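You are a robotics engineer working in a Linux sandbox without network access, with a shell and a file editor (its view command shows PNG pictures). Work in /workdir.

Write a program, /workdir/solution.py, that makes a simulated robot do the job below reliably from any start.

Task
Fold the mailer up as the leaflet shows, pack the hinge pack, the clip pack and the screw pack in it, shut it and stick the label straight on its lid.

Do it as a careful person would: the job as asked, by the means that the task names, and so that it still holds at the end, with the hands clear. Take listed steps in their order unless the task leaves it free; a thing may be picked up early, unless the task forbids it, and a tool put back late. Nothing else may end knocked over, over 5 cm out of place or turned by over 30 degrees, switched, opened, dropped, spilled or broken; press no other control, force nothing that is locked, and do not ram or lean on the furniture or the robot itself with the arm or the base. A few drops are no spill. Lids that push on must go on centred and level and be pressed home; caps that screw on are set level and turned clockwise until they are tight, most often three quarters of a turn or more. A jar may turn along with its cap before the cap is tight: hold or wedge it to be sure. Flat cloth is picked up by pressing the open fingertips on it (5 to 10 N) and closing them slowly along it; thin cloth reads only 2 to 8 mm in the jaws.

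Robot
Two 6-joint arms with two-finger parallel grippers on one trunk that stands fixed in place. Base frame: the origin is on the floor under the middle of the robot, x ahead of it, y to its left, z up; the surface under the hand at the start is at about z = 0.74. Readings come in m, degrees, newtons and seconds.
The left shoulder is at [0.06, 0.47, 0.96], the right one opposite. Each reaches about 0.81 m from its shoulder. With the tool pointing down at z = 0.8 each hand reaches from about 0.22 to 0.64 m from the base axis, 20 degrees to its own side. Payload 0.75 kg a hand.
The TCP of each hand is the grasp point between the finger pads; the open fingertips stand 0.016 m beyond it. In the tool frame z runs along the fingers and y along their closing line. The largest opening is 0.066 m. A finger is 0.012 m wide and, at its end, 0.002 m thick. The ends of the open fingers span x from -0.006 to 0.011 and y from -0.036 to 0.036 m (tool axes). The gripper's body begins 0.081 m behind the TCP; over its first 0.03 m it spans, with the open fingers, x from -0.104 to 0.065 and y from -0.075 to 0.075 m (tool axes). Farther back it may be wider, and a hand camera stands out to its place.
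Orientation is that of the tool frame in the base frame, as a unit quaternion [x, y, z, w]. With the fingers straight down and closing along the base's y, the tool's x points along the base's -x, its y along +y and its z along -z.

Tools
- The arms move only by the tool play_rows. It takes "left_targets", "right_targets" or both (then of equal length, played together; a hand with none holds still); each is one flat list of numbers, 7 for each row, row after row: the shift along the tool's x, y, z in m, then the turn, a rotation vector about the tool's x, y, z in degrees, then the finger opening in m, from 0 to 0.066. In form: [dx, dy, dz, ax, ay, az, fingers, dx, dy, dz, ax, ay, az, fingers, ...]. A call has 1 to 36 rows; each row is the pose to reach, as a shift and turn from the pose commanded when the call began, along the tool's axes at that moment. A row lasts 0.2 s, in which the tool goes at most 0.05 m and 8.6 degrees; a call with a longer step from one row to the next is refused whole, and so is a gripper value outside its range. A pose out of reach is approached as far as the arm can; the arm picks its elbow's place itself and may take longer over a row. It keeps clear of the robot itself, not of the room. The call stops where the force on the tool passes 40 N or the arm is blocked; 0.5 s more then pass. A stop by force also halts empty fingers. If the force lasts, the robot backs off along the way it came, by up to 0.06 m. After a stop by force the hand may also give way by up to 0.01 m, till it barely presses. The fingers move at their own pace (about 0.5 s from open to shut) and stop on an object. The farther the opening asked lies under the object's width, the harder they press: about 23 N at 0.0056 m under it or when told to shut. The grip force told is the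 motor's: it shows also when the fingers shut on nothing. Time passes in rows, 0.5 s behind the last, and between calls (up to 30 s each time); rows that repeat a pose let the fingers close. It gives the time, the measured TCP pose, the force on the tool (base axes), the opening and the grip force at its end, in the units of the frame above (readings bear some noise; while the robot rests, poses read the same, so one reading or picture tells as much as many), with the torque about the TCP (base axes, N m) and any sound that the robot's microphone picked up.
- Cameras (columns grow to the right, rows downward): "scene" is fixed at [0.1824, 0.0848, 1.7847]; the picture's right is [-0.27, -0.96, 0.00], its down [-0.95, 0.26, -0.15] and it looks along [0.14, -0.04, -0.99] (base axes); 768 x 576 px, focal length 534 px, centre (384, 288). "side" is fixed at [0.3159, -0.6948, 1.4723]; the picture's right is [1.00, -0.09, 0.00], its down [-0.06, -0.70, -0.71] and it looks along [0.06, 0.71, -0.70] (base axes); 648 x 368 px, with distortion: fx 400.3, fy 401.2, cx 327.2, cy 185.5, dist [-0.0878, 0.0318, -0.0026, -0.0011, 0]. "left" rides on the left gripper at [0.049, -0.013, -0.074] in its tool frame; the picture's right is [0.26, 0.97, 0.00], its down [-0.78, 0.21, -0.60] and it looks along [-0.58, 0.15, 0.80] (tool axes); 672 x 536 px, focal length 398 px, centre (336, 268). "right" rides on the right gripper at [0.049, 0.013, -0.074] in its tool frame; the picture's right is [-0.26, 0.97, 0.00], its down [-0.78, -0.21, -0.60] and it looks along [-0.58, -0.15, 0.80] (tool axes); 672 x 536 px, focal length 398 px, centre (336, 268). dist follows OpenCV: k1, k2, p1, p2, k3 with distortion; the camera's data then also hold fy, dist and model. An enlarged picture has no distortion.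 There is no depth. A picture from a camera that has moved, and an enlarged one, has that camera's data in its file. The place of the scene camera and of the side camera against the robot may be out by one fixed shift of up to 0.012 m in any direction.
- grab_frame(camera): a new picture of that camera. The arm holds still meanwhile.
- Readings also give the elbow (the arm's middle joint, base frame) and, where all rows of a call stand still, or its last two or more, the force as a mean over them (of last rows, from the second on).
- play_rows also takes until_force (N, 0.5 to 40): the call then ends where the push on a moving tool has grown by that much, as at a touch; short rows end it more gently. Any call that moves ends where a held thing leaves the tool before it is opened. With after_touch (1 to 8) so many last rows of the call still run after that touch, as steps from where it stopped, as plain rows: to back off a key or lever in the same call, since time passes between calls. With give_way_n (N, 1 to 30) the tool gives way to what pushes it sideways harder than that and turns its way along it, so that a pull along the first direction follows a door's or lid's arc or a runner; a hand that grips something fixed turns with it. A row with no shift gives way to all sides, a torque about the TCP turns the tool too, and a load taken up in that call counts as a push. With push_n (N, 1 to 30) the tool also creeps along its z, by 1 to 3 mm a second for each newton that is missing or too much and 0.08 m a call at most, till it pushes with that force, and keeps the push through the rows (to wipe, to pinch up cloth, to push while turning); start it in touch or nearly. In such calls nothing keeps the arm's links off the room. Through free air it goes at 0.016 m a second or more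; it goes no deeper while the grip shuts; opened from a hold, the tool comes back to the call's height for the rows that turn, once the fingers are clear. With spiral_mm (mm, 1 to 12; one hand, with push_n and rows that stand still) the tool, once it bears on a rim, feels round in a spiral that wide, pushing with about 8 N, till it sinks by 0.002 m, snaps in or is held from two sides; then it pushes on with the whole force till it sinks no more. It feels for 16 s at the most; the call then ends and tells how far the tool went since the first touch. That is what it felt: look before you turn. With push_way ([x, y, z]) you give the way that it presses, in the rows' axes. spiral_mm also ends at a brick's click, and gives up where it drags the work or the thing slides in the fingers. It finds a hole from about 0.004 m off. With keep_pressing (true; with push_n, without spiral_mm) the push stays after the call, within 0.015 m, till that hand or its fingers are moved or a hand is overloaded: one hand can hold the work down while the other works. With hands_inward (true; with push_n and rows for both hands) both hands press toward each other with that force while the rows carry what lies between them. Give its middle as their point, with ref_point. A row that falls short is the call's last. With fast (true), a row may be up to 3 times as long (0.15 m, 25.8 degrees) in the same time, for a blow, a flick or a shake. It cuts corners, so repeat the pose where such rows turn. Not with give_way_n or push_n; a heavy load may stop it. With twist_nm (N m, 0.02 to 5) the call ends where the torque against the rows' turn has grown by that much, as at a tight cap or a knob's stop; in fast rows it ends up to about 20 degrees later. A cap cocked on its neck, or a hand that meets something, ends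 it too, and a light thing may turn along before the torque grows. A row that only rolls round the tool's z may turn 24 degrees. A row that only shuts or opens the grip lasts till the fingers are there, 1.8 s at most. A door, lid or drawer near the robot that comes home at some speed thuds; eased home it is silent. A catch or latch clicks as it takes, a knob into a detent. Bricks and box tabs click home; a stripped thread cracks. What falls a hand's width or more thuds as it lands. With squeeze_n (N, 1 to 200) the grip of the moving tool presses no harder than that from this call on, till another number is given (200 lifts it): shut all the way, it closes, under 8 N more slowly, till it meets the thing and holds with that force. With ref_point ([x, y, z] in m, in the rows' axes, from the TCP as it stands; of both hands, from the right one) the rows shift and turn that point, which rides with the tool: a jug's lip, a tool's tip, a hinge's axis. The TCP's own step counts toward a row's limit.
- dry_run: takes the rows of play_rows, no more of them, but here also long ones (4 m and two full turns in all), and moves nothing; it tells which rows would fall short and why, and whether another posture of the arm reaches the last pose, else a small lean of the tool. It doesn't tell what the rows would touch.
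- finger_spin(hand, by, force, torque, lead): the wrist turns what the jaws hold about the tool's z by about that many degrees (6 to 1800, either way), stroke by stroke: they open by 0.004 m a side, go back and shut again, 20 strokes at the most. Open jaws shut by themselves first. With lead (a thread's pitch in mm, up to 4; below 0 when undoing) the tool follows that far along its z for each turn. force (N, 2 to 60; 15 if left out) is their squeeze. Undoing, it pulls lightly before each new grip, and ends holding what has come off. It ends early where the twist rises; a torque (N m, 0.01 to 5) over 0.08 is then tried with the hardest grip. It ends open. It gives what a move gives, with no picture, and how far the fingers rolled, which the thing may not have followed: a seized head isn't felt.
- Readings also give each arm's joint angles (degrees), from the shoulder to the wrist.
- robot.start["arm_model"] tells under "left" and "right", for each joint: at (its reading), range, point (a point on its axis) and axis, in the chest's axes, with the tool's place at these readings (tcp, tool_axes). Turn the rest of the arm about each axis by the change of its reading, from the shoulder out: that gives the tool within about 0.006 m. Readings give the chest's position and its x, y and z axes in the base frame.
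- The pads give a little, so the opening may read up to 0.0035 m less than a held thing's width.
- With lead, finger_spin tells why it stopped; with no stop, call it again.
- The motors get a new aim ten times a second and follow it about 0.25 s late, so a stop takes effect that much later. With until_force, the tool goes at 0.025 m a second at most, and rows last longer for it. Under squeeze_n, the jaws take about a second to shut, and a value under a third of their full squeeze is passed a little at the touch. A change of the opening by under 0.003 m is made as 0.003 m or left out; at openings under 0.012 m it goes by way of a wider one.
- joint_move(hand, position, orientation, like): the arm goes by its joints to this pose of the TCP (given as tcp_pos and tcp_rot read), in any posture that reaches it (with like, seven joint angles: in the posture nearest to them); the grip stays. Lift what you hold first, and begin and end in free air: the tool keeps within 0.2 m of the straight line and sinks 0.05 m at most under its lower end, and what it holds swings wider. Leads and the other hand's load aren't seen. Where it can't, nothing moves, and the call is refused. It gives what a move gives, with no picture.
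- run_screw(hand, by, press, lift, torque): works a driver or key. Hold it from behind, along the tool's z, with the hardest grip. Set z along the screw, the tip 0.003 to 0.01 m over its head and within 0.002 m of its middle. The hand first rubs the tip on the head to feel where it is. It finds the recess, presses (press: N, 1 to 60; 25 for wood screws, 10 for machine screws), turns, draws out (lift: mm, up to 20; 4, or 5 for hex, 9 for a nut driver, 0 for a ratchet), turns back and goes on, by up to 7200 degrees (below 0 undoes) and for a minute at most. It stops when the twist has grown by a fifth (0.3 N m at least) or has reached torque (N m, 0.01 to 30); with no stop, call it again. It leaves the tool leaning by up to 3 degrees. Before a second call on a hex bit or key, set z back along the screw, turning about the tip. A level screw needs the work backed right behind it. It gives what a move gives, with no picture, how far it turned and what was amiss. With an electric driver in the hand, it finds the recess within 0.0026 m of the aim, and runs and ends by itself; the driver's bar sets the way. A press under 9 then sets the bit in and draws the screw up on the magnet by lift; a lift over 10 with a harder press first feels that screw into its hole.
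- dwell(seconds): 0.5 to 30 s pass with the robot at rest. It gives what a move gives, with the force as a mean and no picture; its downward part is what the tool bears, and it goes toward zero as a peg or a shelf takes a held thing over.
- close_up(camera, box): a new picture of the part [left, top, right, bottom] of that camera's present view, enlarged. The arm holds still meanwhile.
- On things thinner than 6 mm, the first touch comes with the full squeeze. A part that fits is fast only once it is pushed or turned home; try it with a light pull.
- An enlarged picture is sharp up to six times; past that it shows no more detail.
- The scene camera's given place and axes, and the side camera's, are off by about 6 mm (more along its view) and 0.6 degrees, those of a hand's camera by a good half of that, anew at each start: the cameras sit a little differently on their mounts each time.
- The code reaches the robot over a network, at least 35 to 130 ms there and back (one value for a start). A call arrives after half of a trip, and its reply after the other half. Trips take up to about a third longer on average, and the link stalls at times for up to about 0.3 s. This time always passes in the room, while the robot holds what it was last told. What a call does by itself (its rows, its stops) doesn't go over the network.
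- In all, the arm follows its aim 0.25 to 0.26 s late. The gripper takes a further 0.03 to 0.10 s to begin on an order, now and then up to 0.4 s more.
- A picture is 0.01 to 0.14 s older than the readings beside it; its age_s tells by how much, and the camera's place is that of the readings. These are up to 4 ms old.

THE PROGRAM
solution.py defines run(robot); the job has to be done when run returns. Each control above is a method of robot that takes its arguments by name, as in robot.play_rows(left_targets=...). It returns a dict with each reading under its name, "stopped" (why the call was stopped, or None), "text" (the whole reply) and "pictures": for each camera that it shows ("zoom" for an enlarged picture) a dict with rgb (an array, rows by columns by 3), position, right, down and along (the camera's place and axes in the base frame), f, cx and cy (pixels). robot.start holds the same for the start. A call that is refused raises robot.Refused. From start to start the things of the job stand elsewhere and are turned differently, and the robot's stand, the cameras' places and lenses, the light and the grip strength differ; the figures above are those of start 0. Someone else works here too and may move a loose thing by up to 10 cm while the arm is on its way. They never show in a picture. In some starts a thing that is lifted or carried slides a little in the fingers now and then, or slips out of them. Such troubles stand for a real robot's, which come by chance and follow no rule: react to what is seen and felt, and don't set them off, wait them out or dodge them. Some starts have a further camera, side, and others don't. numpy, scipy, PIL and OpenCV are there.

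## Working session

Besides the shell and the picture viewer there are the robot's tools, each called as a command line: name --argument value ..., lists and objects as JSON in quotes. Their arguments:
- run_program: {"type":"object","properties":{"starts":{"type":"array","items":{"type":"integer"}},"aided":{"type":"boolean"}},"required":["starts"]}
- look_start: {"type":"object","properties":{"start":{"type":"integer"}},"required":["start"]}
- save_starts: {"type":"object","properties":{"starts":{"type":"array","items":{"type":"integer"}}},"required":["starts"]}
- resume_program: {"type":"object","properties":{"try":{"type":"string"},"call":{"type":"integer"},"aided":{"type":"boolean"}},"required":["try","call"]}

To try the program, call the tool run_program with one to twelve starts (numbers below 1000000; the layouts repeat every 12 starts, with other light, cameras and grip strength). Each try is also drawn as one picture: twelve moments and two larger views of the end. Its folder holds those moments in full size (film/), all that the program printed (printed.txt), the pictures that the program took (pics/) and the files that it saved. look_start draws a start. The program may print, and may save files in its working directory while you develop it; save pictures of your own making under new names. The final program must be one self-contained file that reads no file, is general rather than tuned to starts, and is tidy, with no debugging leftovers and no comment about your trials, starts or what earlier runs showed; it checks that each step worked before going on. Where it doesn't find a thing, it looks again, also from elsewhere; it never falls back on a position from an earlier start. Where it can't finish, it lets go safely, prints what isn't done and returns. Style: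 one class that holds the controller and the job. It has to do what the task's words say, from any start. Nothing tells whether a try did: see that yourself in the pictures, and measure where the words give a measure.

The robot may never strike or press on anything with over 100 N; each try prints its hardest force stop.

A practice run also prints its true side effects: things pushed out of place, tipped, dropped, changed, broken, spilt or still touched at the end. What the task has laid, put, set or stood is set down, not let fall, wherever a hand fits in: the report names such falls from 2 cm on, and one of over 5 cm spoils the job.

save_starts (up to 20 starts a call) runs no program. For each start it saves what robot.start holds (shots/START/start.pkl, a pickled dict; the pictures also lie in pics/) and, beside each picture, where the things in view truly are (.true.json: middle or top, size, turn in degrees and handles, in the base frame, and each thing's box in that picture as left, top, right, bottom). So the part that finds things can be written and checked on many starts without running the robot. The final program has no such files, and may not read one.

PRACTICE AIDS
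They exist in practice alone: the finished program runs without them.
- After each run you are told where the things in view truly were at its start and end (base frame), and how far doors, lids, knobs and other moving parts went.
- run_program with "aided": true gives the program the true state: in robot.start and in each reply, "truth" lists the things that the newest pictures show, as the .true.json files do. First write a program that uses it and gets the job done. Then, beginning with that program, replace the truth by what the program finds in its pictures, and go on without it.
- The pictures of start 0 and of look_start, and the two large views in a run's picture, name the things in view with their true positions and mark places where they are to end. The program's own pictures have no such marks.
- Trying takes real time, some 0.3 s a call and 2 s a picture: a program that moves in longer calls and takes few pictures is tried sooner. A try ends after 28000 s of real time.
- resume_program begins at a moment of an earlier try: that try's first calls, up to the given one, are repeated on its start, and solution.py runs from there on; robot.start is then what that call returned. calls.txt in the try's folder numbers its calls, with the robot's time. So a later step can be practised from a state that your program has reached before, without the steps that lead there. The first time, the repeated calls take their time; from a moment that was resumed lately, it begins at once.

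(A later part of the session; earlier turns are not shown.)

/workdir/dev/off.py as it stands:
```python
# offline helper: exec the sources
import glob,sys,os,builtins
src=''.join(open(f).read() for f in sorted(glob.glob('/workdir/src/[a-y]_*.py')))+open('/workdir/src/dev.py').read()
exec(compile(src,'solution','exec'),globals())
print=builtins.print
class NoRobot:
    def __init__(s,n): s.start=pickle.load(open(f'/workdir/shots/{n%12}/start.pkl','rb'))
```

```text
start 209: the program ran to its end; ended at 1439 s after 830 calls; force stops 0; side effects: none; picture: runs/144_start209/film.png
truly, at the start (base frame, m): mailer middle [0.425, -0.042, 0.741], turned 75.0 degrees; hinge pack middle [0.348, 0.477, 0.748], turned 92.0 degrees; mailer inside top [0.421, -0.041, 0.743], turned 75.0 degrees; clip pack middle [0.49, 0.266, 0.748], turned -87.0 degrees; screw pack middle [0.505, 0.356, 0.748], turned -62.0 degrees; label middle [0.528, -0.341, 0.815], turned -76.0 degrees; mailer left lid wing middle [0.241, -0.104, 0.741], turned to 0.0 degrees (shut 90.0, open 0.0); mailer right back ear middle [0.378, 0.093, 0.741], turned to 0.0 degrees (shut 90.0, open 0.0); mailer left back ear middle [0.317, -0.136, 0.741], turned to 0.0 degrees (shut 90.0, open 0.0); mailer right lid wing middle [0.296, 0.103, 0.741], turned to 0.0 degrees (shut 90.0, open 0.0); mailer right inner wall middle [0.474, 0.139, 0.741], turned to 0.0 degrees (shut 90.0, open 0.0); mailer lid middle [0.269, 0.0, 0.741], turned to -0.0 degrees (shut 90.0, open 0.0); mailer back wall middle [0.346, -0.021, 0.741], turned to -0.0 degrees (shut 90.0, open 0.0); mailer right wall top middle [0.466, 0.109, 0.741], turned to 0.0 degrees (shut 90.0, open 0.0); mailer right outer wall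 middle [0.458, 0.08, 0.741], turned to -0.0 degrees (shut 90.0, open 0.0); mailer tuck flap middle [0.196, 0.019, 0.741], turned to -0.0 degrees (shut 90.0, open 0.0)
truly, at the end (base frame, m): mailer middle [0.388, 0.041, 0.741], turned -85.0 degrees; hinge pack middle [0.398, -0.004, 0.751], turned 6.0 degrees; clip pack middle [0.387, 0.094, 0.751], turned -176.0 degrees; screw pack middle [0.396, 0.047, 0.751], turned -175.0 degrees; label middle [0.388, 0.02, 0.796], turned -86.0 degrees; mailer left wall top middle [0.38, 0.136, 0.796], turned to 93.1 degrees (shut 90.0, open 0.0); label feeder middle [0.567, -0.331, 0.777], turned -76.0 degrees; mailer left front ear middle [0.349, 0.133, 0.768], turned to 89.5 degrees (shut 90.0, open 0.0); mailer left outer wall middle [0.38, 0.139, 0.769], turned to 89.5 degrees (shut 90.0, open 0.0); mailer left inner wall middle [0.38, 0.132, 0.769], turned to 86.1 degrees (shut 90.0, open 0.0); mailer left lid wing middle [0.381, 0.125, 0.774], turned to 98.1 degrees (shut 90.0, open 0.0); mailer left back ear middle [0.41, 0.138, 0.767], turned to 89.5 degrees (shut 90.0, open 0.0); mailer right wall top middle [0.395, -0.054, 0.796], turned to 93.2 degrees (shut 90.0, open 0.0); mailer right front ear middle [0.365, -0.056, 0.768], turned to 89.5 degrees (shut 90.0, open 0.0); mailer lid middle [0.388, 0.041, 0.794], turned to 91.4 degrees (shut 90.0, open 0.0); mailer right outer wall middle [0.396, -0.057, 0.769], turned to 89.5 degrees (shut 90.0, open 0.0)
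truly, parts that move: mailer left lid wing turns from 90 (shut) to 0 (open) degrees: 0 at the start, 0 to 165.8 on the way, 98.1 at the end; mailer right back ear turns from 90 (shut) to 0 (open) degrees: 0 at the start, -55.9 to 146.7 on the way, 89.5 at the end; mailer left back ear turns from 90 (shut) to 0 (open) degrees: 0 at the start, -55.9 to 133.4 on the way, 89.5 at the end; mailer right lid wing turns from 90 (shut) to 0 (open) degrees: 0 at the start, -2 to 160.6 on the way, 95.7 at the end; mailer right inner wall turns from 90 (shut) to 0 (open) degrees: 0 at the start, 0 to 108.6 on the way, 86 at the end; mailer lid turns from 90 (shut) to 0 (open) degrees: -0 at the start, -5.3 to 91.5 on the way, 91.4 at the end; mailer back wall turns from 90 (shut) to 0 (open) degrees: -0 at the start, -0 to 155.5 on the way, 91.1 at the end; mailer right wall top turns from 90 (shut) to 0 (open) degrees: 0 at the start, -1.3 to 98.8 on the way, 93.2 at the end
Trouble with the back wall: a hand fell short of its way
The mailer is folded, packed, shut and labelled.

start 210: the program ran to its end; ended at 1388 s after 802 calls; force stops 0; side effects: none; picture: runs/144_start210/film.png
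truly, at the start (base frame, m): mailer middle [0.508, 0.097, 0.741], turned 86.0 degrees; hinge pack middle [0.343, 0.304, 0.748], turned 1.0 degrees; mailer inside top [0.504, 0.098, 0.743], turned 86.0 degrees; clip pack middle [0.611, 0.439, 0.748], turned -79.0 degrees; screw pack middle [0.447, 0.422, 0.748], turned -105.0 degrees; label middle [0.46, -0.365, 0.815], turned -56.0 degrees; mailer left lid wing middle [0.339, 0.001, 0.741], turned to 0.0 degrees (shut 90.0, open 0.0); mailer tuck flap middle [0.271, 0.113, 0.741], turned to -0.0 degrees (shut 90.0, open 0.0); mailer lid middle [0.347, 0.108, 0.741], turned to -0.0 degrees (shut 90.0, open 0.0); mailer left back ear middle [0.42, -0.016, 0.741], turned to 0.0 degrees (shut 90.0, open 0.0); mailer back wall middle [0.426, 0.103, 0.741], turned to -0.0 degrees (shut 90.0, open 0.0); mailer right back ear middle [0.436, 0.221, 0.741], turned to 0.0 degrees (shut 90.0, open 0.0); mailer right lid wing middle [0.353, 0.215, 0.741], turned to 0.0 degrees (shut 90.0, open 0.0); mailer left outer wall middle [0.5, -0.028, 0.741], turned to -0.0 degrees (shut 90.0, open 0.0); mailer right inner wall middle [0.52, 0.284, 0.741], turned to 0.0 degrees (shut 90.0, open 0.0); mailer left wall top middle [0.498, -0.059, 0.741], turned to 0.0 degrees (shut 90.0, open 0.0)
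truly, at the end (base frame, m): mailer middle [0.386, 0.042, 0.741], turned -88.0 degrees; hinge pack middle [0.394, -0.006, 0.751], turned -178.0 degrees; mailer inside top [0.39, 0.042, 0.743], turned -88.0 degrees; clip pack middle [0.386, 0.093, 0.751], turned -179.0 degrees; screw pack middle [0.39, 0.046, 0.751], turned -178.0 degrees; label middle [0.389, 0.018, 0.796], turned -88.0 degrees; label feeder middle [0.493, -0.343, 0.777], turned -56.0 degrees; mailer left wall top middle [0.382, 0.137, 0.796], turned to 94.7 degrees (shut 90.0, open 0.0); mailer left front ear middle [0.352, 0.136, 0.768], turned to 89.5 degrees (shut 90.0, open 0.0); mailer left outer wall middle [0.382, 0.14, 0.769], turned to 89.5 degrees (shut 90.0, open 0.0); mailer left inner wall middle [0.383, 0.133, 0.769], turned to 84.6 degrees (shut 90.0, open 0.0); mailer left lid wing middle [0.383, 0.127, 0.774], turned to 95.9 degrees (shut 90.0, open 0.0); mailer left back ear middle [0.412, 0.138, 0.767], turned to 89.5 degrees (shut 90.0, open 0.0); mailer right wall top middle [0.389, -0.053, 0.796], turned to 94.1 degrees (shut 90.0, open 0.0); mailer right front ear middle [0.358, -0.054, 0.768], turned to 89.5 degrees (shut 90.0, open 0.0); mailer lid middle [0.386, 0.042, 0.794], turned to 91.4 degrees (shut 90.0, open 0.0)
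truly, parts that move: mailer left lid wing turns from 90 (shut) to 0 (open) degrees: 0 at the start, -0.4 to 169.4 on the way, 95.9 at the end; mailer tuck flap turns from 90 (shut) to 0 (open) degrees: -0 at the start, -0 to 114.6 on the way, 88.1 at the end; mailer lid turns from 90 (shut) to 0 (open) degrees: -0 at the start, -5.5 to 91.5 on the way, 91.4 at the end; mailer left back ear turns from 90 (shut) to 0 (open) degrees: 0 at the start, -25 to 142.3 on the way, 89.5 at the end; mailer back wall turns from 90 (shut) to 0 (open) degrees: -0 at the start, -0.1 to 146.7 on the way, 91.1 at the end; mailer right back ear turns from 90 (shut) to 0 (open) degrees: 0 at the start, -25 to 156.1 on the way, 89.5 at the end; mailer right lid wing turns from 90 (shut) to 0 (open) degrees: 0 at the start, -1.5 to 172 on the way, 101.6 at the end; mailer left outer wall turns from 90 (shut) to 0 (open) degrees: -0 at the start, -0 to 93.9 on the way, 89.5 at the end
Trouble with the hinge pack: the hinge pack is not in the fingers
Trouble with the clip pack: a finger came down on the clip pack
The mailer is folded, packed, shut and labelled.

start 211: the program ran to its end; ended at 1435 s after 803 calls; force stops 1, the hardest at 45 N; side effects: none; picture: runs/144_start211/film.png
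truly, at the start (base frame, m): mailer middle [0.354, -0.072, 0.741], turned -92.0 degrees; hinge pack middle [0.525, 0.358, 0.748], turned 7.0 degrees; mailer inside top [0.358, -0.073, 0.743], turned -92.0 degrees; clip pack middle [0.441, 0.271, 0.748], turned 37.0 degrees; screw pack middle [0.287, 0.274, 0.748], turned -92.0 degrees; label middle [0.458, -0.408, 0.815], turned -115.0 degrees; mailer left inner wall middle [0.361, 0.115, 0.741], turned to 0.0 degrees (shut 90.0, open 0.0); mailer left wall top middle [0.36, 0.084, 0.741], turned to 0.0 degrees (shut 90.0, open 0.0); mailer right outer wall middle [0.35, -0.198, 0.741], turned to -0.0 degrees (shut 90.0, open 0.0); mailer right front ear middle [0.27, -0.188, 0.741], turned to -0.0 degrees (shut 90.0, open 0.0); mailer front wall middle [0.273, -0.069, 0.741], turned to 0.0 degrees (shut 90.0, open 0.0); mailer right wall top middle [0.348, -0.229, 0.741], turned to 0.0 degrees (shut 90.0, open 0.0); mailer left outer wall middle [0.359, 0.054, 0.741], turned to -0.0 degrees (shut 90.0, open 0.0); mailer left front ear middle [0.278, 0.049, 0.741], turned to -0.0 degrees (shut 90.0, open 0.0); mailer right back ear middle [0.43, -0.194, 0.741], turned to 0.0 degrees (shut 90.0, open 0.0); mailer back wall middle [0.436, -0.075, 0.741], turned to -0.0 degrees (shut 90.0, open 0.0)
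truly, at the end (base frame, m): mailer middle [0.389, 0.042, 0.741], turned -88.0 degrees; hinge pack middle [0.394, -0.004, 0.751], turned 2.0 degrees; mailer inside top [0.393, 0.042, 0.743], turned -88.0 degrees; clip pack middle [0.395, 0.094, 0.751], turned 1.0 degrees; screw pack middle [0.398, 0.047, 0.751], turned -178.0 degrees; label middle [0.389, 0.022, 0.796], turned -88.0 degrees; label feeder middle [0.494, -0.425, 0.777], turned -115.0 degrees; mailer left wall top middle [0.386, 0.137, 0.796], turned to 94.6 degrees (shut 90.0, open 0.0); mailer left front ear middle [0.356, 0.136, 0.768], turned to 89.5 degrees (shut 90.0, open 0.0); mailer left outer wall middle [0.386, 0.141, 0.769], turned to 89.5 degrees (shut 90.0, open 0.0); mailer left inner wall middle [0.387, 0.134, 0.769], turned to 84.6 degrees (shut 90.0, open 0.0); mailer left lid wing middle [0.387, 0.127, 0.774], turned to 97.2 degrees (shut 90.0, open 0.0); mailer left back ear middle [0.416, 0.138, 0.767], turned to 89.5 degrees (shut 90.0, open 0.0); mailer right wall top middle [0.392, -0.053, 0.796], turned to 93.4 degrees (shut 90.0, open 0.0); mailer lid middle [0.39, 0.042, 0.794], turned to 91.5 degrees (shut 90.0, open 0.0); mailer right outer wall middle [0.392, -0.056, 0.769], turned to 89.5 degrees (shut 90.0, open 0.0)
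truly, parts that move: mailer left inner wall turns from 90 (shut) to 0 (open) degrees: 0 at the start, 0 to 109.7 on the way, 84.6 at the end; mailer left wall top turns from 90 (shut) to 0 (open) degrees: 0 at the start, 0 to 98.9 on the way, 94.6 at the end; mailer right outer wall turns from 90 (shut) to 0 (open) degrees: -0 at the start, -0 to 90.5 on the way, 89.5 at the end; mailer right front ear turns from 90 (shut) to 0 (open) degrees: -0 at the start, -58.9 to 157.3 on the way, 89.5 at the end; mailer front wall turns from 90 (shut) to 0 (open) degrees: 0 at the start, 0 to 154.9 on the way, 89.3 at the end; mailer right wall top turns from 90 (shut) to 0 (open) degrees: 0 at the start, -1.1 to 98.9 on the way, 93.4 at the end; mailer left outer wall turns from 90 (shut) to 0 (open) degrees: -0 at the start, -0 to 94 on the way, 89.5 at the end; mailer left front ear turns from 90 (shut) to 0 (open) degrees: -0 at the start, -58.9 to 154.4 on the way, 89.5 at the end
Trouble with the back wall: stopped in row 2 (right hand): the force on the tool passed its limit at 45 N (the readings are from after the stop); the commanded pose is now the measured one
The mailer is folded, packed, shut and labelled.

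start 212: the program ran to its end; ended at 470 s after 316 calls; force stops 0; side effects: none; picture: runs/144_start212/film.png
truly, at the start (base frame, m): mailer middle [0.362, 0.046, 0.741], turned -106.0 degrees; hinge pack middle [0.403, 0.446, 0.748], turned 23.0 degrees; mailer inside top [0.365, 0.045, 0.743], turned -106.0 degrees; clip pack middle [0.505, 0.281, 0.748], turned -174.0 degrees; screw pack middle [0.555, 0.214, 0.748], turned 92.0 degrees; label middle [0.396, -0.329, 0.815], turned -90.0 degrees; mailer left inner wall middle [0.412, 0.226, 0.741], turned to 0.0 degrees (shut 90.0, open 0.0); mailer left wall top middle [0.404, 0.197, 0.741], turned to 0.0 degrees (shut 90.0, open 0.0); mailer right outer wall middle [0.328, -0.076, 0.741], turned to -0.0 degrees (shut 90.0, open 0.0); mailer left outer wall middle [0.395, 0.167, 0.741], turned to -0.0 degrees (shut 90.0, open 0.0); mailer left front ear middle [0.316, 0.181, 0.741], turned to -0.0 degrees (shut 90.0, open 0.0); mailer right back ear middle [0.407, -0.09, 0.741], turned to 0.0 degrees (shut 90.0, open 0.0); mailer right wall top middle [0.32, -0.106, 0.741], turned to 0.0 degrees (shut 90.0, open 0.0); mailer right front ear middle [0.253, -0.047, 0.741], turned to -0.0 degrees (shut 90.0, open 0.0); mailer back wall middle [0.44, 0.024, 0.741], turned to -0.0 degrees (shut 90.0, open 0.0); mailer front wall middle [0.283, 0.067, 0.741], turned to 0.0 degrees (shut 90.0, open 0.0)
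truly, at the end (base frame, m): mailer middle [0.365, 0.046, 0.742], turned -85.0 degrees; hinge pack middle [0.403, 0.446, 0.748], turned 23.0 degrees; mailer inside top [0.369, 0.047, 0.743], turned -85.0 degrees; clip pack middle [0.503, 0.291, 0.748], turned 175.0 degrees; screw pack middle [0.291, 0.294, 0.748], turned 92.0 degrees; label middle [0.396, -0.329, 0.815], turned -90.0 degrees; label feeder middle [0.436, -0.329, 0.777], turned -90.0 degrees; mailer left inner wall middle [0.349, 0.233, 0.742], turned to -0.0 degrees (shut 90.0, open 0.0); mailer left lid wing middle [0.399, 0.156, 0.849], turned to 9.3 degrees (shut 90.0, open 0.0); mailer left wall top middle [0.352, 0.203, 0.742], turned to -0.0 degrees (shut 90.0, open 0.0); mailer left front ear middle [0.286, 0.156, 0.765], turned to -25.1 degrees (shut 90.0, open 0.0); mailer left outer wall middle [0.354, 0.172, 0.742], turned to 0.1 degrees (shut 90.0, open 0.0); mailer left back ear middle [0.419, 0.166, 0.768], turned to -30.9 degrees (shut 90.0, open 0.0); mailer right inner wall middle [0.381, -0.14, 0.742], turned to 0.6 degrees (shut 90.0, open 0.0); mailer tuck flap middle [0.405, 0.05, 0.925], turned to 0.1 degrees (shut 90.0, open 0.0); mailer right wall top middle [0.378, -0.11, 0.742], turned to -0.0 degrees (shut 90.0, open 0.0)
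truly, parts that move: mailer left inner wall turns from 90 (shut) to 0 (open) degrees: 0 at the start, 0 to 0 on the way, -0 at the end; mailer left wall top turns from 90 (shut) to 0 (open) degrees: 0 at the start, 0 to 0 on the way, -0 at the end; mailer right outer wall turns from 90 (shut) to 0 (open) degrees: -0 at the start, -0.3 to 0.1 on the way, -0.1 at the end; mailer left outer wall turns from 90 (shut) to 0 (open) degrees: -0 at the start, -0 to 0.1 on the way, 0.1 at the end; mailer left front ear turns from 90 (shut) to 0 (open) degrees: -0 at the start, -51.4 to -0 on the way, -25.1 at the end; mailer right back ear turns from 90 (shut) to 0 (open) degrees: 0 at the start, -59.9 to 0.1 on the way, -30.9 at the end; mailer right wall top turns from 90 (shut) to 0 (open) degrees: 0 at the start, -0.6 to 0 on the way, -0 at the end; mailer right front ear turns from 90 (shut) to 0 (open) degrees: -0 at the start, -51.4 to -0 on the way, -26.3 at the end
Trouble with the back wall: the left hand cannot reach [390. -19. 772.]
Trouble with the back wall: the left hand cannot reach [390. -19. 772.]
Not done: the back wall and all that follows (4 tries did not do it).

start 213: the program ran to its end; ended at 1306 s after 747 calls; force stops 0; side effects: none; picture: runs/144_start213/film.png
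truly, at the start (base frame, m): mailer middle [0.315, -0.093, 0.741], turned -113.0 degrees; hinge pack middle [0.574, 0.249, 0.748], turned 100.0 degrees; mailer inside top [0.319, -0.094, 0.743], turned -113.0 degrees; clip pack middle [0.352, 0.274, 0.748], turned 154.0 degrees; screw pack middle [0.239, 0.28, 0.748], turned -44.0 degrees; label middle [0.536, -0.411, 0.815], turned -113.0 degrees; mailer left inner wall middle [0.389, 0.079, 0.741], turned to 0.0 degrees (shut 90.0, open 0.0); mailer left wall top middle [0.377, 0.052, 0.741], turned to 0.0 degrees (shut 90.0, open 0.0); mailer left outer wall middle [0.365, 0.023, 0.741], turned to -0.0 degrees (shut 90.0, open 0.0); mailer left front ear middle [0.288, 0.048, 0.741], turned to -0.0 degrees (shut 90.0, open 0.0); mailer left back ear middle [0.436, -0.015, 0.741], turned to 0.0 degrees (shut 90.0, open 0.0); mailer front wall middle [0.241, -0.061, 0.741], turned to 0.0 degrees (shut 90.0, open 0.0); mailer right front ear middle [0.195, -0.17, 0.741], turned to -0.0 degrees (shut 90.0, open 0.0); mailer right outer wall middle [0.266, -0.209, 0.741], turned to -0.0 degrees (shut 90.0, open 0.0); mailer right wall top middle [0.254, -0.237, 0.741], turned to 0.0 degrees (shut 90.0, open 0.0); mailer back wall middle [0.39, -0.125, 0.741], turned to -0.0 degrees (shut 90.0, open 0.0)
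truly, at the end (base frame, m): mailer middle [0.394, 0.032, 0.741], turned -87.0 degrees; hinge pack middle [0.403, -0.015, 0.751], turned 4.0 degrees; mailer inside top [0.398, 0.032, 0.743], turned -87.0 degrees; clip pack middle [0.4, 0.084, 0.751], turned 1.0 degrees; screw pack middle [0.401, 0.036, 0.751], turned -177.0 degrees; label middle [0.394, 0.011, 0.796], turned -86.0 degrees; mailer left wall top middle [0.389, 0.127, 0.796], turned to 92.8 degrees (shut 90.0, open 0.0); label feeder middle [0.573, -0.427, 0.777], turned -113.0 degrees; mailer left front ear middle [0.358, 0.125, 0.768], turned to 89.5 degrees (shut 90.0, open 0.0); mailer left outer wall middle [0.389, 0.13, 0.769], turned to 89.5 degrees (shut 90.0, open 0.0); mailer left inner wall middle [0.389, 0.123, 0.769], turned to 86.4 degrees (shut 90.0, open 0.0); mailer left lid wing middle [0.39, 0.116, 0.774], turned to 98.6 degrees (shut 90.0, open 0.0); mailer left back ear middle [0.419, 0.129, 0.767], turned to 89.5 degrees (shut 90.0, open 0.0); mailer right wall top middle [0.4, -0.063, 0.796], turned to 93.9 degrees (shut 90.0, open 0.0); mailer right front ear middle [0.369, -0.065, 0.768], turned to 89.5 degrees (shut 90.0, open 0.0); mailer right outer wall middle [0.4, -0.066, 0.769], turned to 89.5 degrees (shut 90.0, open 0.0)
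truly, parts that move: mailer left inner wall turns from 90 (shut) to 0 (open) degrees: 0 at the start, 0 to 109.5 on the way, 86.4 at the end; mailer left wall top turns from 90 (shut) to 0 (open) degrees: 0 at the start, 0 to 98.7 on the way, 92.8 at the end; mailer left outer wall turns from 90 (shut) to 0 (open) degrees: -0 at the start, -0 to 94 on the way, 89.5 at the end; mailer left front ear turns from 90 (shut) to 0 (open) degrees: -0 at the start, -47.6 to 153.4 on the way, 89.5 at the end; mailer left back ear turns from 90 (shut) to 0 (open) degrees: 0 at the start, -28.4 to 143 on the way, 89.5 at the end; mailer front wall turns from 90 (shut) to 0 (open) degrees: 0 at the start, 0 to 151.6 on the way, 89.3 at the end; mailer right front ear turns from 90 (shut) to 0 (open) degrees: -0 at the start, -47.6 to 153.2 on the way, 89.5 at the end; mailer right outer wall turns from 90 (shut) to 0 (open) degrees: -0 at the start, -0 to 90.6 on the way, 89.5 at the end
Trouble with the hinge pack: the hinge pack is not in the fingers
The mailer is folded, packed, shut and labelled.

start 214: the program ran to its end; ended at 1507 s after 866 calls; force stops 0; side effects: none; picture: runs/144_start214/film.png
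truly, at the start (base frame, m): mailer middle [0.409, -0.11, 0.741], turned 58.0 degrees; hinge pack middle [0.45, 0.251, 0.748], turned -151.0 degrees; mailer inside top [0.406, -0.108, 0.743], turned 58.0 degrees; clip pack middle [0.342, 0.339, 0.748], turned -58.0 degrees; screw pack middle [0.627, 0.353, 0.748], turned -71.0 degrees; label middle [0.432, -0.352, 0.815], turned -99.0 degrees; mailer right lid wing middle [0.327, 0.066, 0.741], turned to 0.0 degrees (shut 90.0, open 0.0); mailer right back ear middle [0.403, 0.033, 0.741], turned to 0.0 degrees (shut 90.0, open 0.0); mailer back wall middle [0.339, -0.067, 0.741], turned to -0.0 degrees (shut 90.0, open 0.0); mailer left back ear middle [0.278, -0.169, 0.741], turned to 0.0 degrees (shut 90.0, open 0.0); mailer right inner wall middle [0.507, 0.049, 0.741], turned to 0.0 degrees (shut 90.0, open 0.0); mailer left outer wall middle [0.343, -0.217, 0.741], turned to -0.0 degrees (shut 90.0, open 0.0); mailer right wall top middle [0.491, 0.023, 0.741], turned to 0.0 degrees (shut 90.0, open 0.0); mailer lid middle [0.272, -0.025, 0.741], turned to -0.0 degrees (shut 90.0, open 0.0); mailer left wall top middle [0.326, -0.243, 0.741], turned to 0.0 degrees (shut 90.0, open 0.0); mailer left lid wing middle [0.215, -0.116, 0.741], turned to 0.0 degrees (shut 90.0, open 0.0)
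truly, at the end (base frame, m): mailer middle [0.393, 0.044, 0.742], turned -88.0 degrees; hinge pack middle [0.4, 0.0, 0.751], turned -177.0 degrees; clip pack middle [0.394, 0.096, 0.751], turned -178.0 degrees; screw pack middle [0.396, 0.048, 0.751], turned 2.0 degrees; label middle [0.395, 0.026, 0.796], turned -87.0 degrees; label feeder middle [0.472, -0.358, 0.777], turned -99.0 degrees; mailer left wall top middle [0.389, 0.139, 0.796], turned to 94.8 degrees (shut 90.0, open 0.0); mailer left front ear middle [0.359, 0.138, 0.768], turned to 89.5 degrees (shut 90.0, open 0.0); mailer left outer wall middle [0.389, 0.143, 0.769], turned to 89.5 degrees (shut 90.0, open 0.0); mailer left inner wall middle [0.389, 0.136, 0.769], turned to 84.4 degrees (shut 90.0, open 0.0); mailer left lid wing middle [0.39, 0.13, 0.774], turned to 94.6 degrees (shut 90.0, open 0.0); mailer left back ear middle [0.419, 0.141, 0.767], turned to 89.5 degrees (shut 90.0, open 0.0); mailer right wall top middle [0.397, -0.051, 0.796], turned to 94.2 degrees (shut 90.0, open 0.0); mailer lid middle [0.394, 0.044, 0.794], turned to 91.5 degrees (shut 90.0, open 0.0); mailer front wall middle [0.339, 0.042, 0.769], turned to 89.4 degrees (shut 90.0, open 0.0); mailer right outer wall middle [0.397, -0.054, 0.769], turned to 89.5 degrees (shut 90.0, open 0.0)
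truly, parts that move: mailer right lid wing turns from 90 (shut) to 0 (open) degrees: 0 at the start, -0.4 to 170.9 on the way, 101.8 at the end; mailer right back ear turns from 90 (shut) to 0 (open) degrees: 0 at the start, -27.8 to 156.9 on the way, 89.5 at the end; mailer back wall turns from 90 (shut) to 0 (open) degrees: -0 at the start, -0 to 144.4 on the way, 91 at the end; mailer left back ear turns from 90 (shut) to 0 (open) degrees: 0 at the start, -27.8 to 142.7 on the way, 89.5 at the end; mailer right inner wall turns from 90 (shut) to 0 (open) degrees: 0 at the start, 0 to 106 on the way, 85 at the end; mailer left outer wall turns from 90 (shut) to 0 (open) degrees: -0 at the start, -0 to 94.5 on the way, 89.5 at the end; mailer right wall top turns from 90 (shut) to 0 (open) degrees: 0 at the start, -0.8 to 98.9 on the way, 94.2 at the end; mailer lid turns from 90 (shut) to 0 (open) degrees: -0 at the start, -5.4 to 91.5 on the way, 91.5 at the end
Trouble with shutting the lid: the lid does not go down
The mailer is folded, packed, shut and labelled.
```

```bash
cd /workdir; cat runs/144_start212/printed.txt; ls runs/144_start212/pics | tail -30 | tr '\n' ' '; cat dev/reach.py | head -60; cat dev/t5.py
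```

```text
Trouble with the back wall: the left hand cannot reach [390. -19. 772.]
Trouble with the back wall: the left hand cannot reach [390. -19. 772.]
Not done: the back wall and all that follows (4 tries did not do it).
253_zoom.json 253_zoom.png 292_zoom.json 292_zoom.png 302_zoom.json 302_zoom.png 329_zoom.json 329_zoom.png 345_zoom.json 345_zoom.png 346_scene.json 346_scene.png 347_zoom.json 347_zoom.png 348_scene.json 348_scene.png 349_zoom.json 349_zoom.png 350_scene.json 350_scene.png 351_zoom.json 351_zoom.png 352_scene.json 352_scene.png 353_zoom.json 353_zoom.png 354_zoom.json 354_zoom.png 355_zoom.json 355_zoom.png exec(open('/workdir/dev/off.py').read())
import copy
class K(Job):
    def __init__(s,where,yaw=-90,folds={}):
        super().__init__(NoRobot(0)); s.origin=A([*where,740.]); s.yaw=yaw; s.folds.update(folds); s.adrift=set(); s.rec=[]; s.park(*HANDS); s.rec=[]
    def call(s,name,**a): return {'stopped':None,'text':''}
    def joints(s,h): return s.goal[h] if h in s.goal else super().joints(h)
    def opening(s,h): return s.grip[h]
    def ang(s,*a): pass
    show=ang
    def route(s,h,place,tool,grip=None,load=None):
        s.reach(h,place,tool)
        q=s.reach(h,place,tool)
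        if q is None: raise Trouble('reach')
        return [(q,s.grip[h] if grip is None else grip,np.zeros(3))]
    def play(s,plans,ways=None,**o):
        for h,p in plans.items():
            for r in p: s.rec.append((h,r[0]))
            s.goal[h],s.grip[h],s.push[h]=p[-1]
W={'front':91,'back':88}
E2={**W,**{(n,m):85 for n in EARS for m in (-1,1)}}
L={**E2,**side_folds(-1,(90,90,90))}; T={**L,**side_folds(1,(90,90,90))}
def held(h,f):
    def g(j): j.hold_end(h); f(j)
    return g
STEPS={'nfL':(LEFT_WORK,E2,lambda j:j.nudge_front('left')),'nfR':(RIGHT_WORK,L,lambda j:j.nudge_front('right')),'low':(LEFT_WORK,{**E2,**side_folds(-1,(50,33,74))},held('right',lambda j:j.close_side('left',0))),'lowR':(RIGHT_WORK,{**L,**side_folds(1,(50,33,74))},held('left',lambda j:j.close_side('right',0))),'dab':(LABEL_WORK,T,lambda j:j.dab_label('left')),'lift':(HOME,{},lambda j:j.lift_back(0)),'front':(LEFT_WORK,{'back':46},lambda j:j.raise_front()),'back':(LEFT_WORK,{'back':46,'front':91},lambda j:j.crease_back(0)),
'earsL':(LEFT_WORK,W,held('right',lambda j:j.fold_ears('left',0))),'sideL':(LEFT_WORK,E2,held('right',lambda j:(j.raise_side('left',0),j.close_side('left',0)))),
'earsR':(RIGHT_WORK,{**W,**side_folds(-1,(90,90,90))},held('left',lambda j:j.fold_ears('right',0))),'sideR':(RIGHT_WORK,L,held('left',lambda j:(j.raise_side('right',0),j.close_side('right',0)))),
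'tuck':(RIGHT_WORK,T,lambda j:j.crease_tuck('left',116)),'wingL':(RIGHT_WORK,T,lambda j:j.crease_wing('left',170)),'wingR':(RIGHT_WORK,T,lambda j:j.crease_wing('right',170)),'shut':(RIGHT_WORK,T,lambda j:j.shut_lid('left',0))}
if __name__=='__main__':
  print=builtins.print
  for name,(where,folds,f) in STEPS.items():
    if sys.argv[1:] and name not in sys.argv[1:]: continue
    o=[]
    for d in [(0,0,0),(12,0,0),(-12,0,0),(0,12,0),(0,-12,0),(0,0,5),(0,0,-5),(10,10,7),(10,-10,-7)]:
        j=K(where+d[:2],-90+d[2],folds); sv=sys.stdout; sys.stdout=open(os.devnull,'w')
        try: f(j); Q=A([q for h,q in j.rec]); r=f"{Q[:,2].min():3.0f}/{abs(Q[:,4]).min():2.0f}/{np.delete(np.minimum(Q-JOINT_MIN,JOINT_MAX-Q),2,1).min():2.0f}"
        except Trouble as t: r='   FAIL  '
        sys.stdout=sv; o.append(r)
    print(f'{name:6}',' '.join(o))
def main(robot):
    s=171 if abs(robot.start['t']-570.4)<3 else 177
    j=graft(robot,f'132_start{s}/ck_the_left_side_wall0','left inner')
    j.look('front','back',('wing',-1)); finish(j)
```

View /workdir/runs/144_start212/film.png

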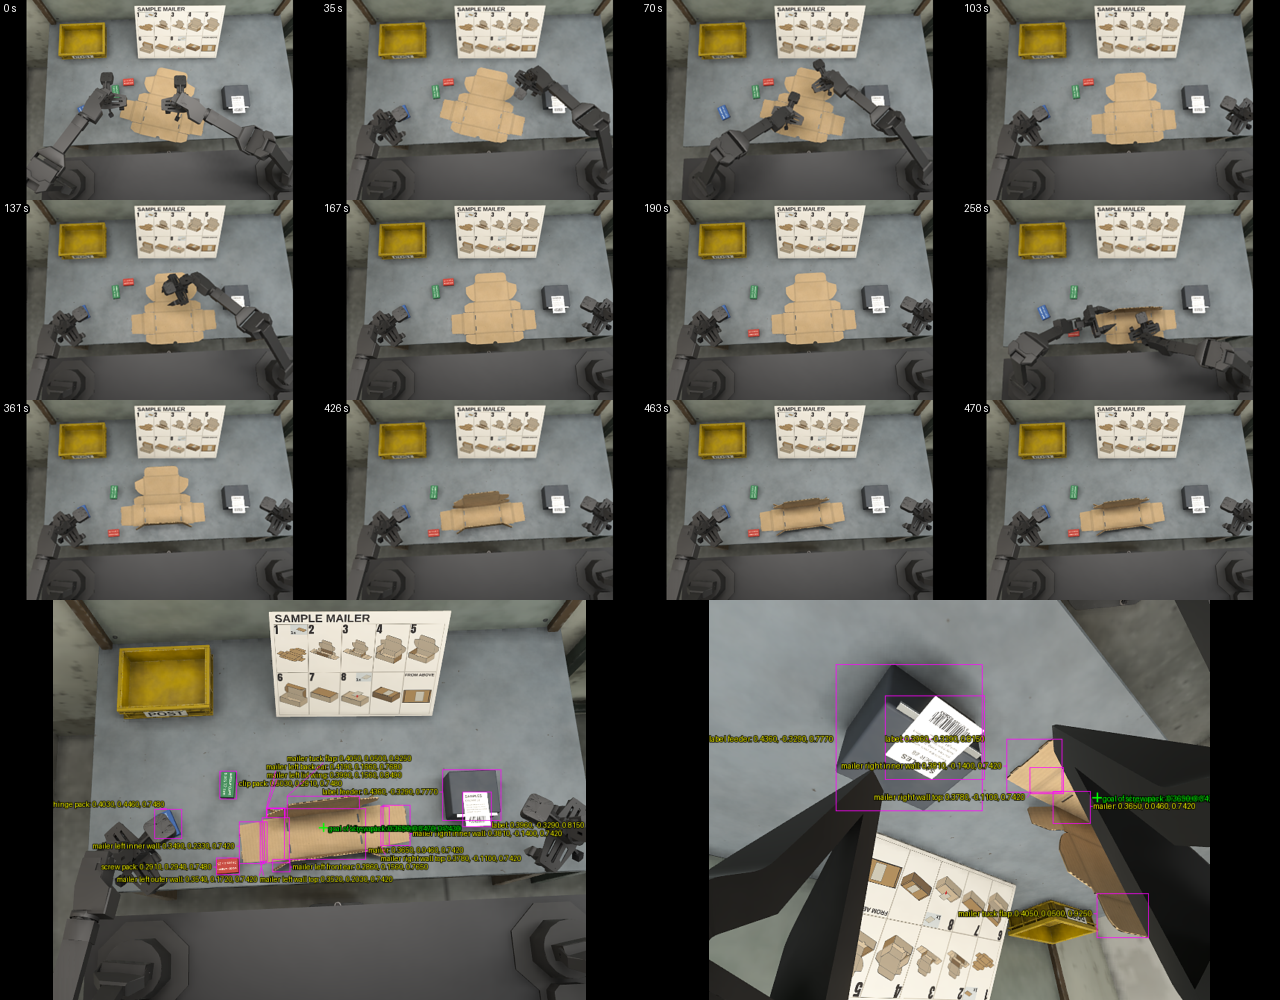

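```bash
cd /workdir && ./pic.sh 144_start212 2 700 'pics/329_zoom.png' 'pics/345_zoom.png' 'pics/353_zoom.png' 'pics/355_zoom.png'; tail -22 runs/144_start212/calls.txt | tr '\n' ';'; cat dev/off.py; cat src/dev.py | head -142
```

```text
295 433.7 s play_rows;296 435.1 s play_rows;297 439.0 s play_rows;298 440.0 s play_rows;299 441.0 s play_rows;300 442.0 s play_rows;301 451.6 s dwell;302 454.4 s play_rows;303 455.8 s play_rows;304 458.4 s play_rows;305 460.5 s play_rows;306 460.5 s close_up;307 461.7 s grab_frame;308 462.2 s close_up;309 463.4 s grab_frame;310 463.8 s close_up;311 465.3 s grab_frame;312 465.6 s close_up;313 467.4 s grab_frame;314 467.9 s close_up;315 469.0 s close_up;316 470.1 s close_up;# offline helper: exec the sources
import glob,sys,os,builtins
src=''.join(open(f).read() for f in sorted(glob.glob('/workdir/src/[a-y]_*.py')))+open('/workdir/src/dev.py').read()
exec(compile(src,'solution','exec'),globals())
print=builtins.print
class NoRobot:
    def __init__(s,n): s.start=pickle.load(open(f'/workdir/shots/{n%12}/start.pkl','rb'))

import pickle, os, time, traceback
np.set_printoptions(precision=2, suppress=True, linewidth=200)
def print(*a):
    with open('log.txt', 'a') as f: f.write(' '.join(map(str, a)) + '\n')
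def _enc(o):
    if isinstance(o,View): return {'__view__':{k:v for k,v in vars(o).items() if k!='soft'}}
    if isinstance(o,dict): return {k:_enc(v) for k,v in o.items()}
    if isinstance(o,(list,tuple)): return type(o)(_enc(v) for v in o)
    return o
def _dec(o):
    if isinstance(o,dict):
        if '__view__' in o:
            v=View.__new__(View); v.hand=None; v.cast=1; v.__dict__.update(o['__view__']); v.soft=cv2.GaussianBlur(v.rgb.astype(np.float32),(0,0),0.7)/v.cast; return v
        return {k:_dec(v) for k,v in o.items()}
    if isinstance(o,(list,tuple)): return type(o)(_dec(v) for v in o)
    return o
def dump(o,p): pickle.dump(_enc(o),open(p,'wb'))
def undump(p): return _dec(pickle.load(open(p,'rb')))
AB={'left':'L','right':'R','front':'f','back':'b','outer':'o','inner':'i','wall':'w','top':'t','ear':'e'}
class Dev(Job):
    def __init__(s, robot, load=None):
        s.T={}; s.n=0; s.k=0; s.t0=time.time()
        if load:
            s.folds={}; s.cast=dict.fromkeys(('scene',*HANDS),1); s.room=ROOM; s.clicks=0; s.locked=set(); s.laid=set(); s.packs={}; s.bent={h:1 for h in HANDS}; s.__dict__.update(undump(load)); s.folds={**dict.fromkeys(list(PANELS)[1:],0.),**s.folds}; s.seen=dict(s.folds); s.robot=robot; s.k=0; s.trace=0; s.t0=time.time()
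        else:
            super().__init__(robot); s.cams=dict(robot.start['pictures'])
            for t in robot.start.get('truth') or []: s.T[t['name']]=dict(t,t=0)
    def call(s,name,**a):
        r=super().call(name,**a); s.n+=1
        for t in r.get('truth') or []: s.T[t['name']]=dict(t,t=s.now['t'])
        if r.get('stopped'): print('STOP',s.n,r['stopped'])
        for l in r.get('text','').split('\n'):
            if name not in ('grab_frame','close_up') and l.strip() and not l.startswith(('t:','left_','right_','left joints','right joints','chest','truth','stops so far','stopped in')): print('TEXT',s.n,s.now['t'],l[:200])
        return r
    def play(s,plans,*a,**k):
        for h,p in plans.items():
            Q=A([r[0] for r in p])
            if abs(Q[:,4]).min()<18 and not k.get('fast'): print('near singular',s.n,h,Q[abs(Q[:,4]).argmin()].round())
        try: super().play(plans,*a,**k)
        finally:
            if not k.get('fast'):
                print(f"~ {s.n} t={s.now['t']:.1f} "+' | '.join(f"{h[0]} p={s.pose(h)[0].round(1)} e={s.lag(h).round(1)} F={s.push[h].round(1)} op={s.opening(h):.0f}" for h in HANDS if h in plans or norm(s.push[h])>0))
    def check(s,name):
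        d={k:v for k,v in s.__dict__.items() if k!='robot'}; dump(d,f'ck_{name}.pkl'); print(f'== checkpoint {name} call {s.n} t={s.now["t"]}')
    def show(s,tag,*hs):
        for h in hs:
            p,R=s.pose(h); a,Ra=s.aim(h)
            print(f"{tag} t={s.now['t']} {h[0]} p={np.round(p,1)} err={np.round(p-a,1)} rot={np.round(rotvec(R@Ra.T),1)} op={s.opening(h):.1f}")
    def snap(s,name,cams=('scene',),at=(0,30,30),size=420):
        s.k+=1
        for c in cams:
            if c in HANDS: p=s.call('grab_frame',camera=c)['pictures'][c]
            else:
                C=View(s.cams[c]); P=s.world(at); u,v=C.pixel(P); hh,ww=C.rgb.shape[:2]
                w=min(size*C.f/norm(P-C.place)/2,ww/2,hh/2*4/3); h=w*.75; u=np.clip(u,w,ww-w); v=np.clip(v,h,hh-h)
                p=s.call('close_up',camera=c,box=[int(u-w),int(v-h),int(u+w),int(v+h)])['pictures']['zoom']
            cv2.imwrite(f's{s.k:03d}_{name}_{c}.png'.replace(' ','_'),p['rgb'][:,:,::-1])
        s.state(name)
    def state(s,tag=''):
        o=[]
        for n,t in sorted(s.T.items()):
            if 'now' in t and t['t']>=s.now['t']-.01 and abs(t['now'])>.5: o.append(''.join(AB.get(w,w) for w in n.split()[1:])+f"={t['now']:.0f}")
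        m=s.T.get('mailer')
        if m: print(f'  #{s.k}',tag,'box',np.round(s.local(A(m['centre'])*1000)),round(wrap(m['yaw']-s.yaw)),'tilt',m['tilt'],'' if m['t']>=s.now['t']-.01 else '(old)',' '.join(o))
def run(robot):
    try: main(robot)
    except Exception: print("\n".join(l[:160] for l in traceback.format_exc().split("\n") if "^^" not in l))
def lower(place,tool,g):
    y=tool[:,1]*np.sign(tool[2,1]); return A(place,float)+y*(g/2+2)
def _ang(s,tag='',*cams):
    if not s.T: return
    s.snap(str(tag),cams=[c for c in ('side','scene') if c in s.cams]+list(cams),size=440)
Dev.ang=_ang
def _angle(s,name):
    s.call('grab_frame',camera='scene'); t=s.T.get('mailer '+name)
    return round(t['now'],1) if t and t['t']>=s.now['t']-.01 else None
Dev.angle=_angle
NAMES={'front':'front wall','back':'back wall','lid':'lid','tuck':'tuck flap'}
for m_,n_ in ((-1,'left'),(1,'right')):
    for k_,t_ in (('front ear','front ear'),('back ear','back ear'),('wing','lid wing'),('outer','outer wall'),('top','wall top'),('inner','inner wall')): NAMES[k_,m_]=n_+' '+t_
def _true(s): return {k:s.T['mailer '+n]['now'] for k,n in NAMES.items() if 'mailer '+n in s.T and s.T['mailer '+n]['t']>=s.now['t']-.01}
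Dev.true=_true
def _keep(s,name,view,doubt=()):
    s.k+=1; cv2.imwrite(f's{s.k:03d}_{name}.png',view.rgb[:,:,::-1])
    dump(dict(hid=s.hidden(view),doubt=doubt,view=view,T=s.T,true=s.true(),origin=s.origin,yaw=s.yaw,folds=dict(s.folds),table=s.table),f'g{s.k:03d}_{name}.pkl')
Dev.keep=_keep
def load(robot,name='cal',run='024'):
    import glob
    F=[(abs(undump(f)['now']['t']-robot.start['t']),f) for f in glob.glob(f'/workdir/runs/{run}_start*/ck_{name}.pkl')]
    print('load',min(F)); return Dev(robot,load=min(F)[1])
def _fit(j,v,doubt=()):
    before=j.origin,j.yaw,dict(j.folds); j.lastview=None
    q=Job.fit(j,v,doubt); j.lastq=q
    if j.T:
        after=j.origin,j.yaw,j.folds; j.origin,j.yaw,j.folds=before
        j.call("grab_frame",camera="scene"); j.keep('_'.join(map(nm,doubt))[:30] or 'look',v,doubt); j.origin,j.yaw,j.folds=after; j.state('look')
    else:
        j.k+=1; cv2.imwrite(f's{j.k:03d}_look.png',v.rgb[:,:,::-1])
        dump(dict(hid=j.hidden(v),doubt=doubt,view=v,T={},true={},origin=before[0],yaw=before[1],folds=before[2],table=j.table),f'g{j.k:03d}_look.pkl')
    T=j.true()
    print('     fit',round(q,3),j.origin[:2].round(1),round(j.yaw,1),' '.join(f"{nm(k)}={a:.0f}"+(f"({T[k]:.0f})" if k in T else '') for k,a in j.folds.items() if k in doubt or k in ('front','back') or (k[0] in ('top','inner') and ('outer',k[1]) in doubt)))
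    return q
Dev.fit=_fit
def nm(k): return k if isinstance(k,str) else k[0].replace(' ear','E')+'LR'[k[1]>0]

class Enough(Exception): pass
def _attempts(j,what,tries):
    skip=getattr(j,'skip',None); first=0
    if getattr(j,'ending',0): raise Enough
    if skip: j.skip=None; first=int(skip[-1])
    if getattr(j,'until',None) and j.until in what: j.ending=1
    for a in range(first,tries):
        print('=====',what,a,j.n,j.now['t']); j.check(f'{what}{a}'.replace(' ','_')); yield a
Dev.attempts=_attempts
def _skipper(name):
    def f(j,*a,**k):
        skip=getattr(j,'skip',None)
        if skip and not (name=='achieve' and a[0].replace(' ','_')==skip[:-1]): return
        return getattr(Job,name)(j,*a,**k)
    setattr(Dev,name,f)
for n_ in ('achieve','get_ready','view_room','make_room','locate'): _skipper(n_)
def resume(robot,until=None):
    import glob
    F=sorted((abs(float(l.split('t=')[1])-robot.start['t']),f,l.split()[2]) for f in glob.glob('/workdir/runs/*/log.txt') if f>'/workdir/runs/089' for l in open(f) if l.startswith('== checkpoint') and l.split()[2][-1].isdigit())
    T=robot.start['t']; G=[]
    for d,f,n in F:
        if d>40: break
        c=undump(os.path.dirname(f)+f'/ck_{n}.pkl'); L=open(os.path.dirname(f)+'/calls.txt').read().split('\n') if os.path.exists(os.path.dirname(f)+'/calls.txt') else []
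        if any(l.startswith(f"{c['n']} {T:.1f} s") for l in L): G.append((d,os.path.dirname(f)+f'/ck_{n}.pkl',n))
    F=sorted(G,key=lambda g:g[1])[::-1]
    print('resume',F[0]); j=Dev(robot,load=F[0][1]); j.skip=F[0][2]; j.until=until; j.ending=0
    return j
def finish(j):
    try: j.work(); print('ALL DONE')
    except Enough: print('ENOUGH')
    except Trouble as t:
        print('NOT DONE',j.todo,t); j.let_go()
    j.snap('end',size=400); j.check('end')
def graft(robot,ck,until=None):
    j=Dev(robot,load=f'/workdir/runs/{ck}.pkl'); j.now=robot.start if 'left_tcp_pos' in robot.start else j.now; j.skip=ck.split('ck_')[1]; j.until=until; j.ending=0
    j.adrift=set(HANDS); j.look('front','back'); return j
```

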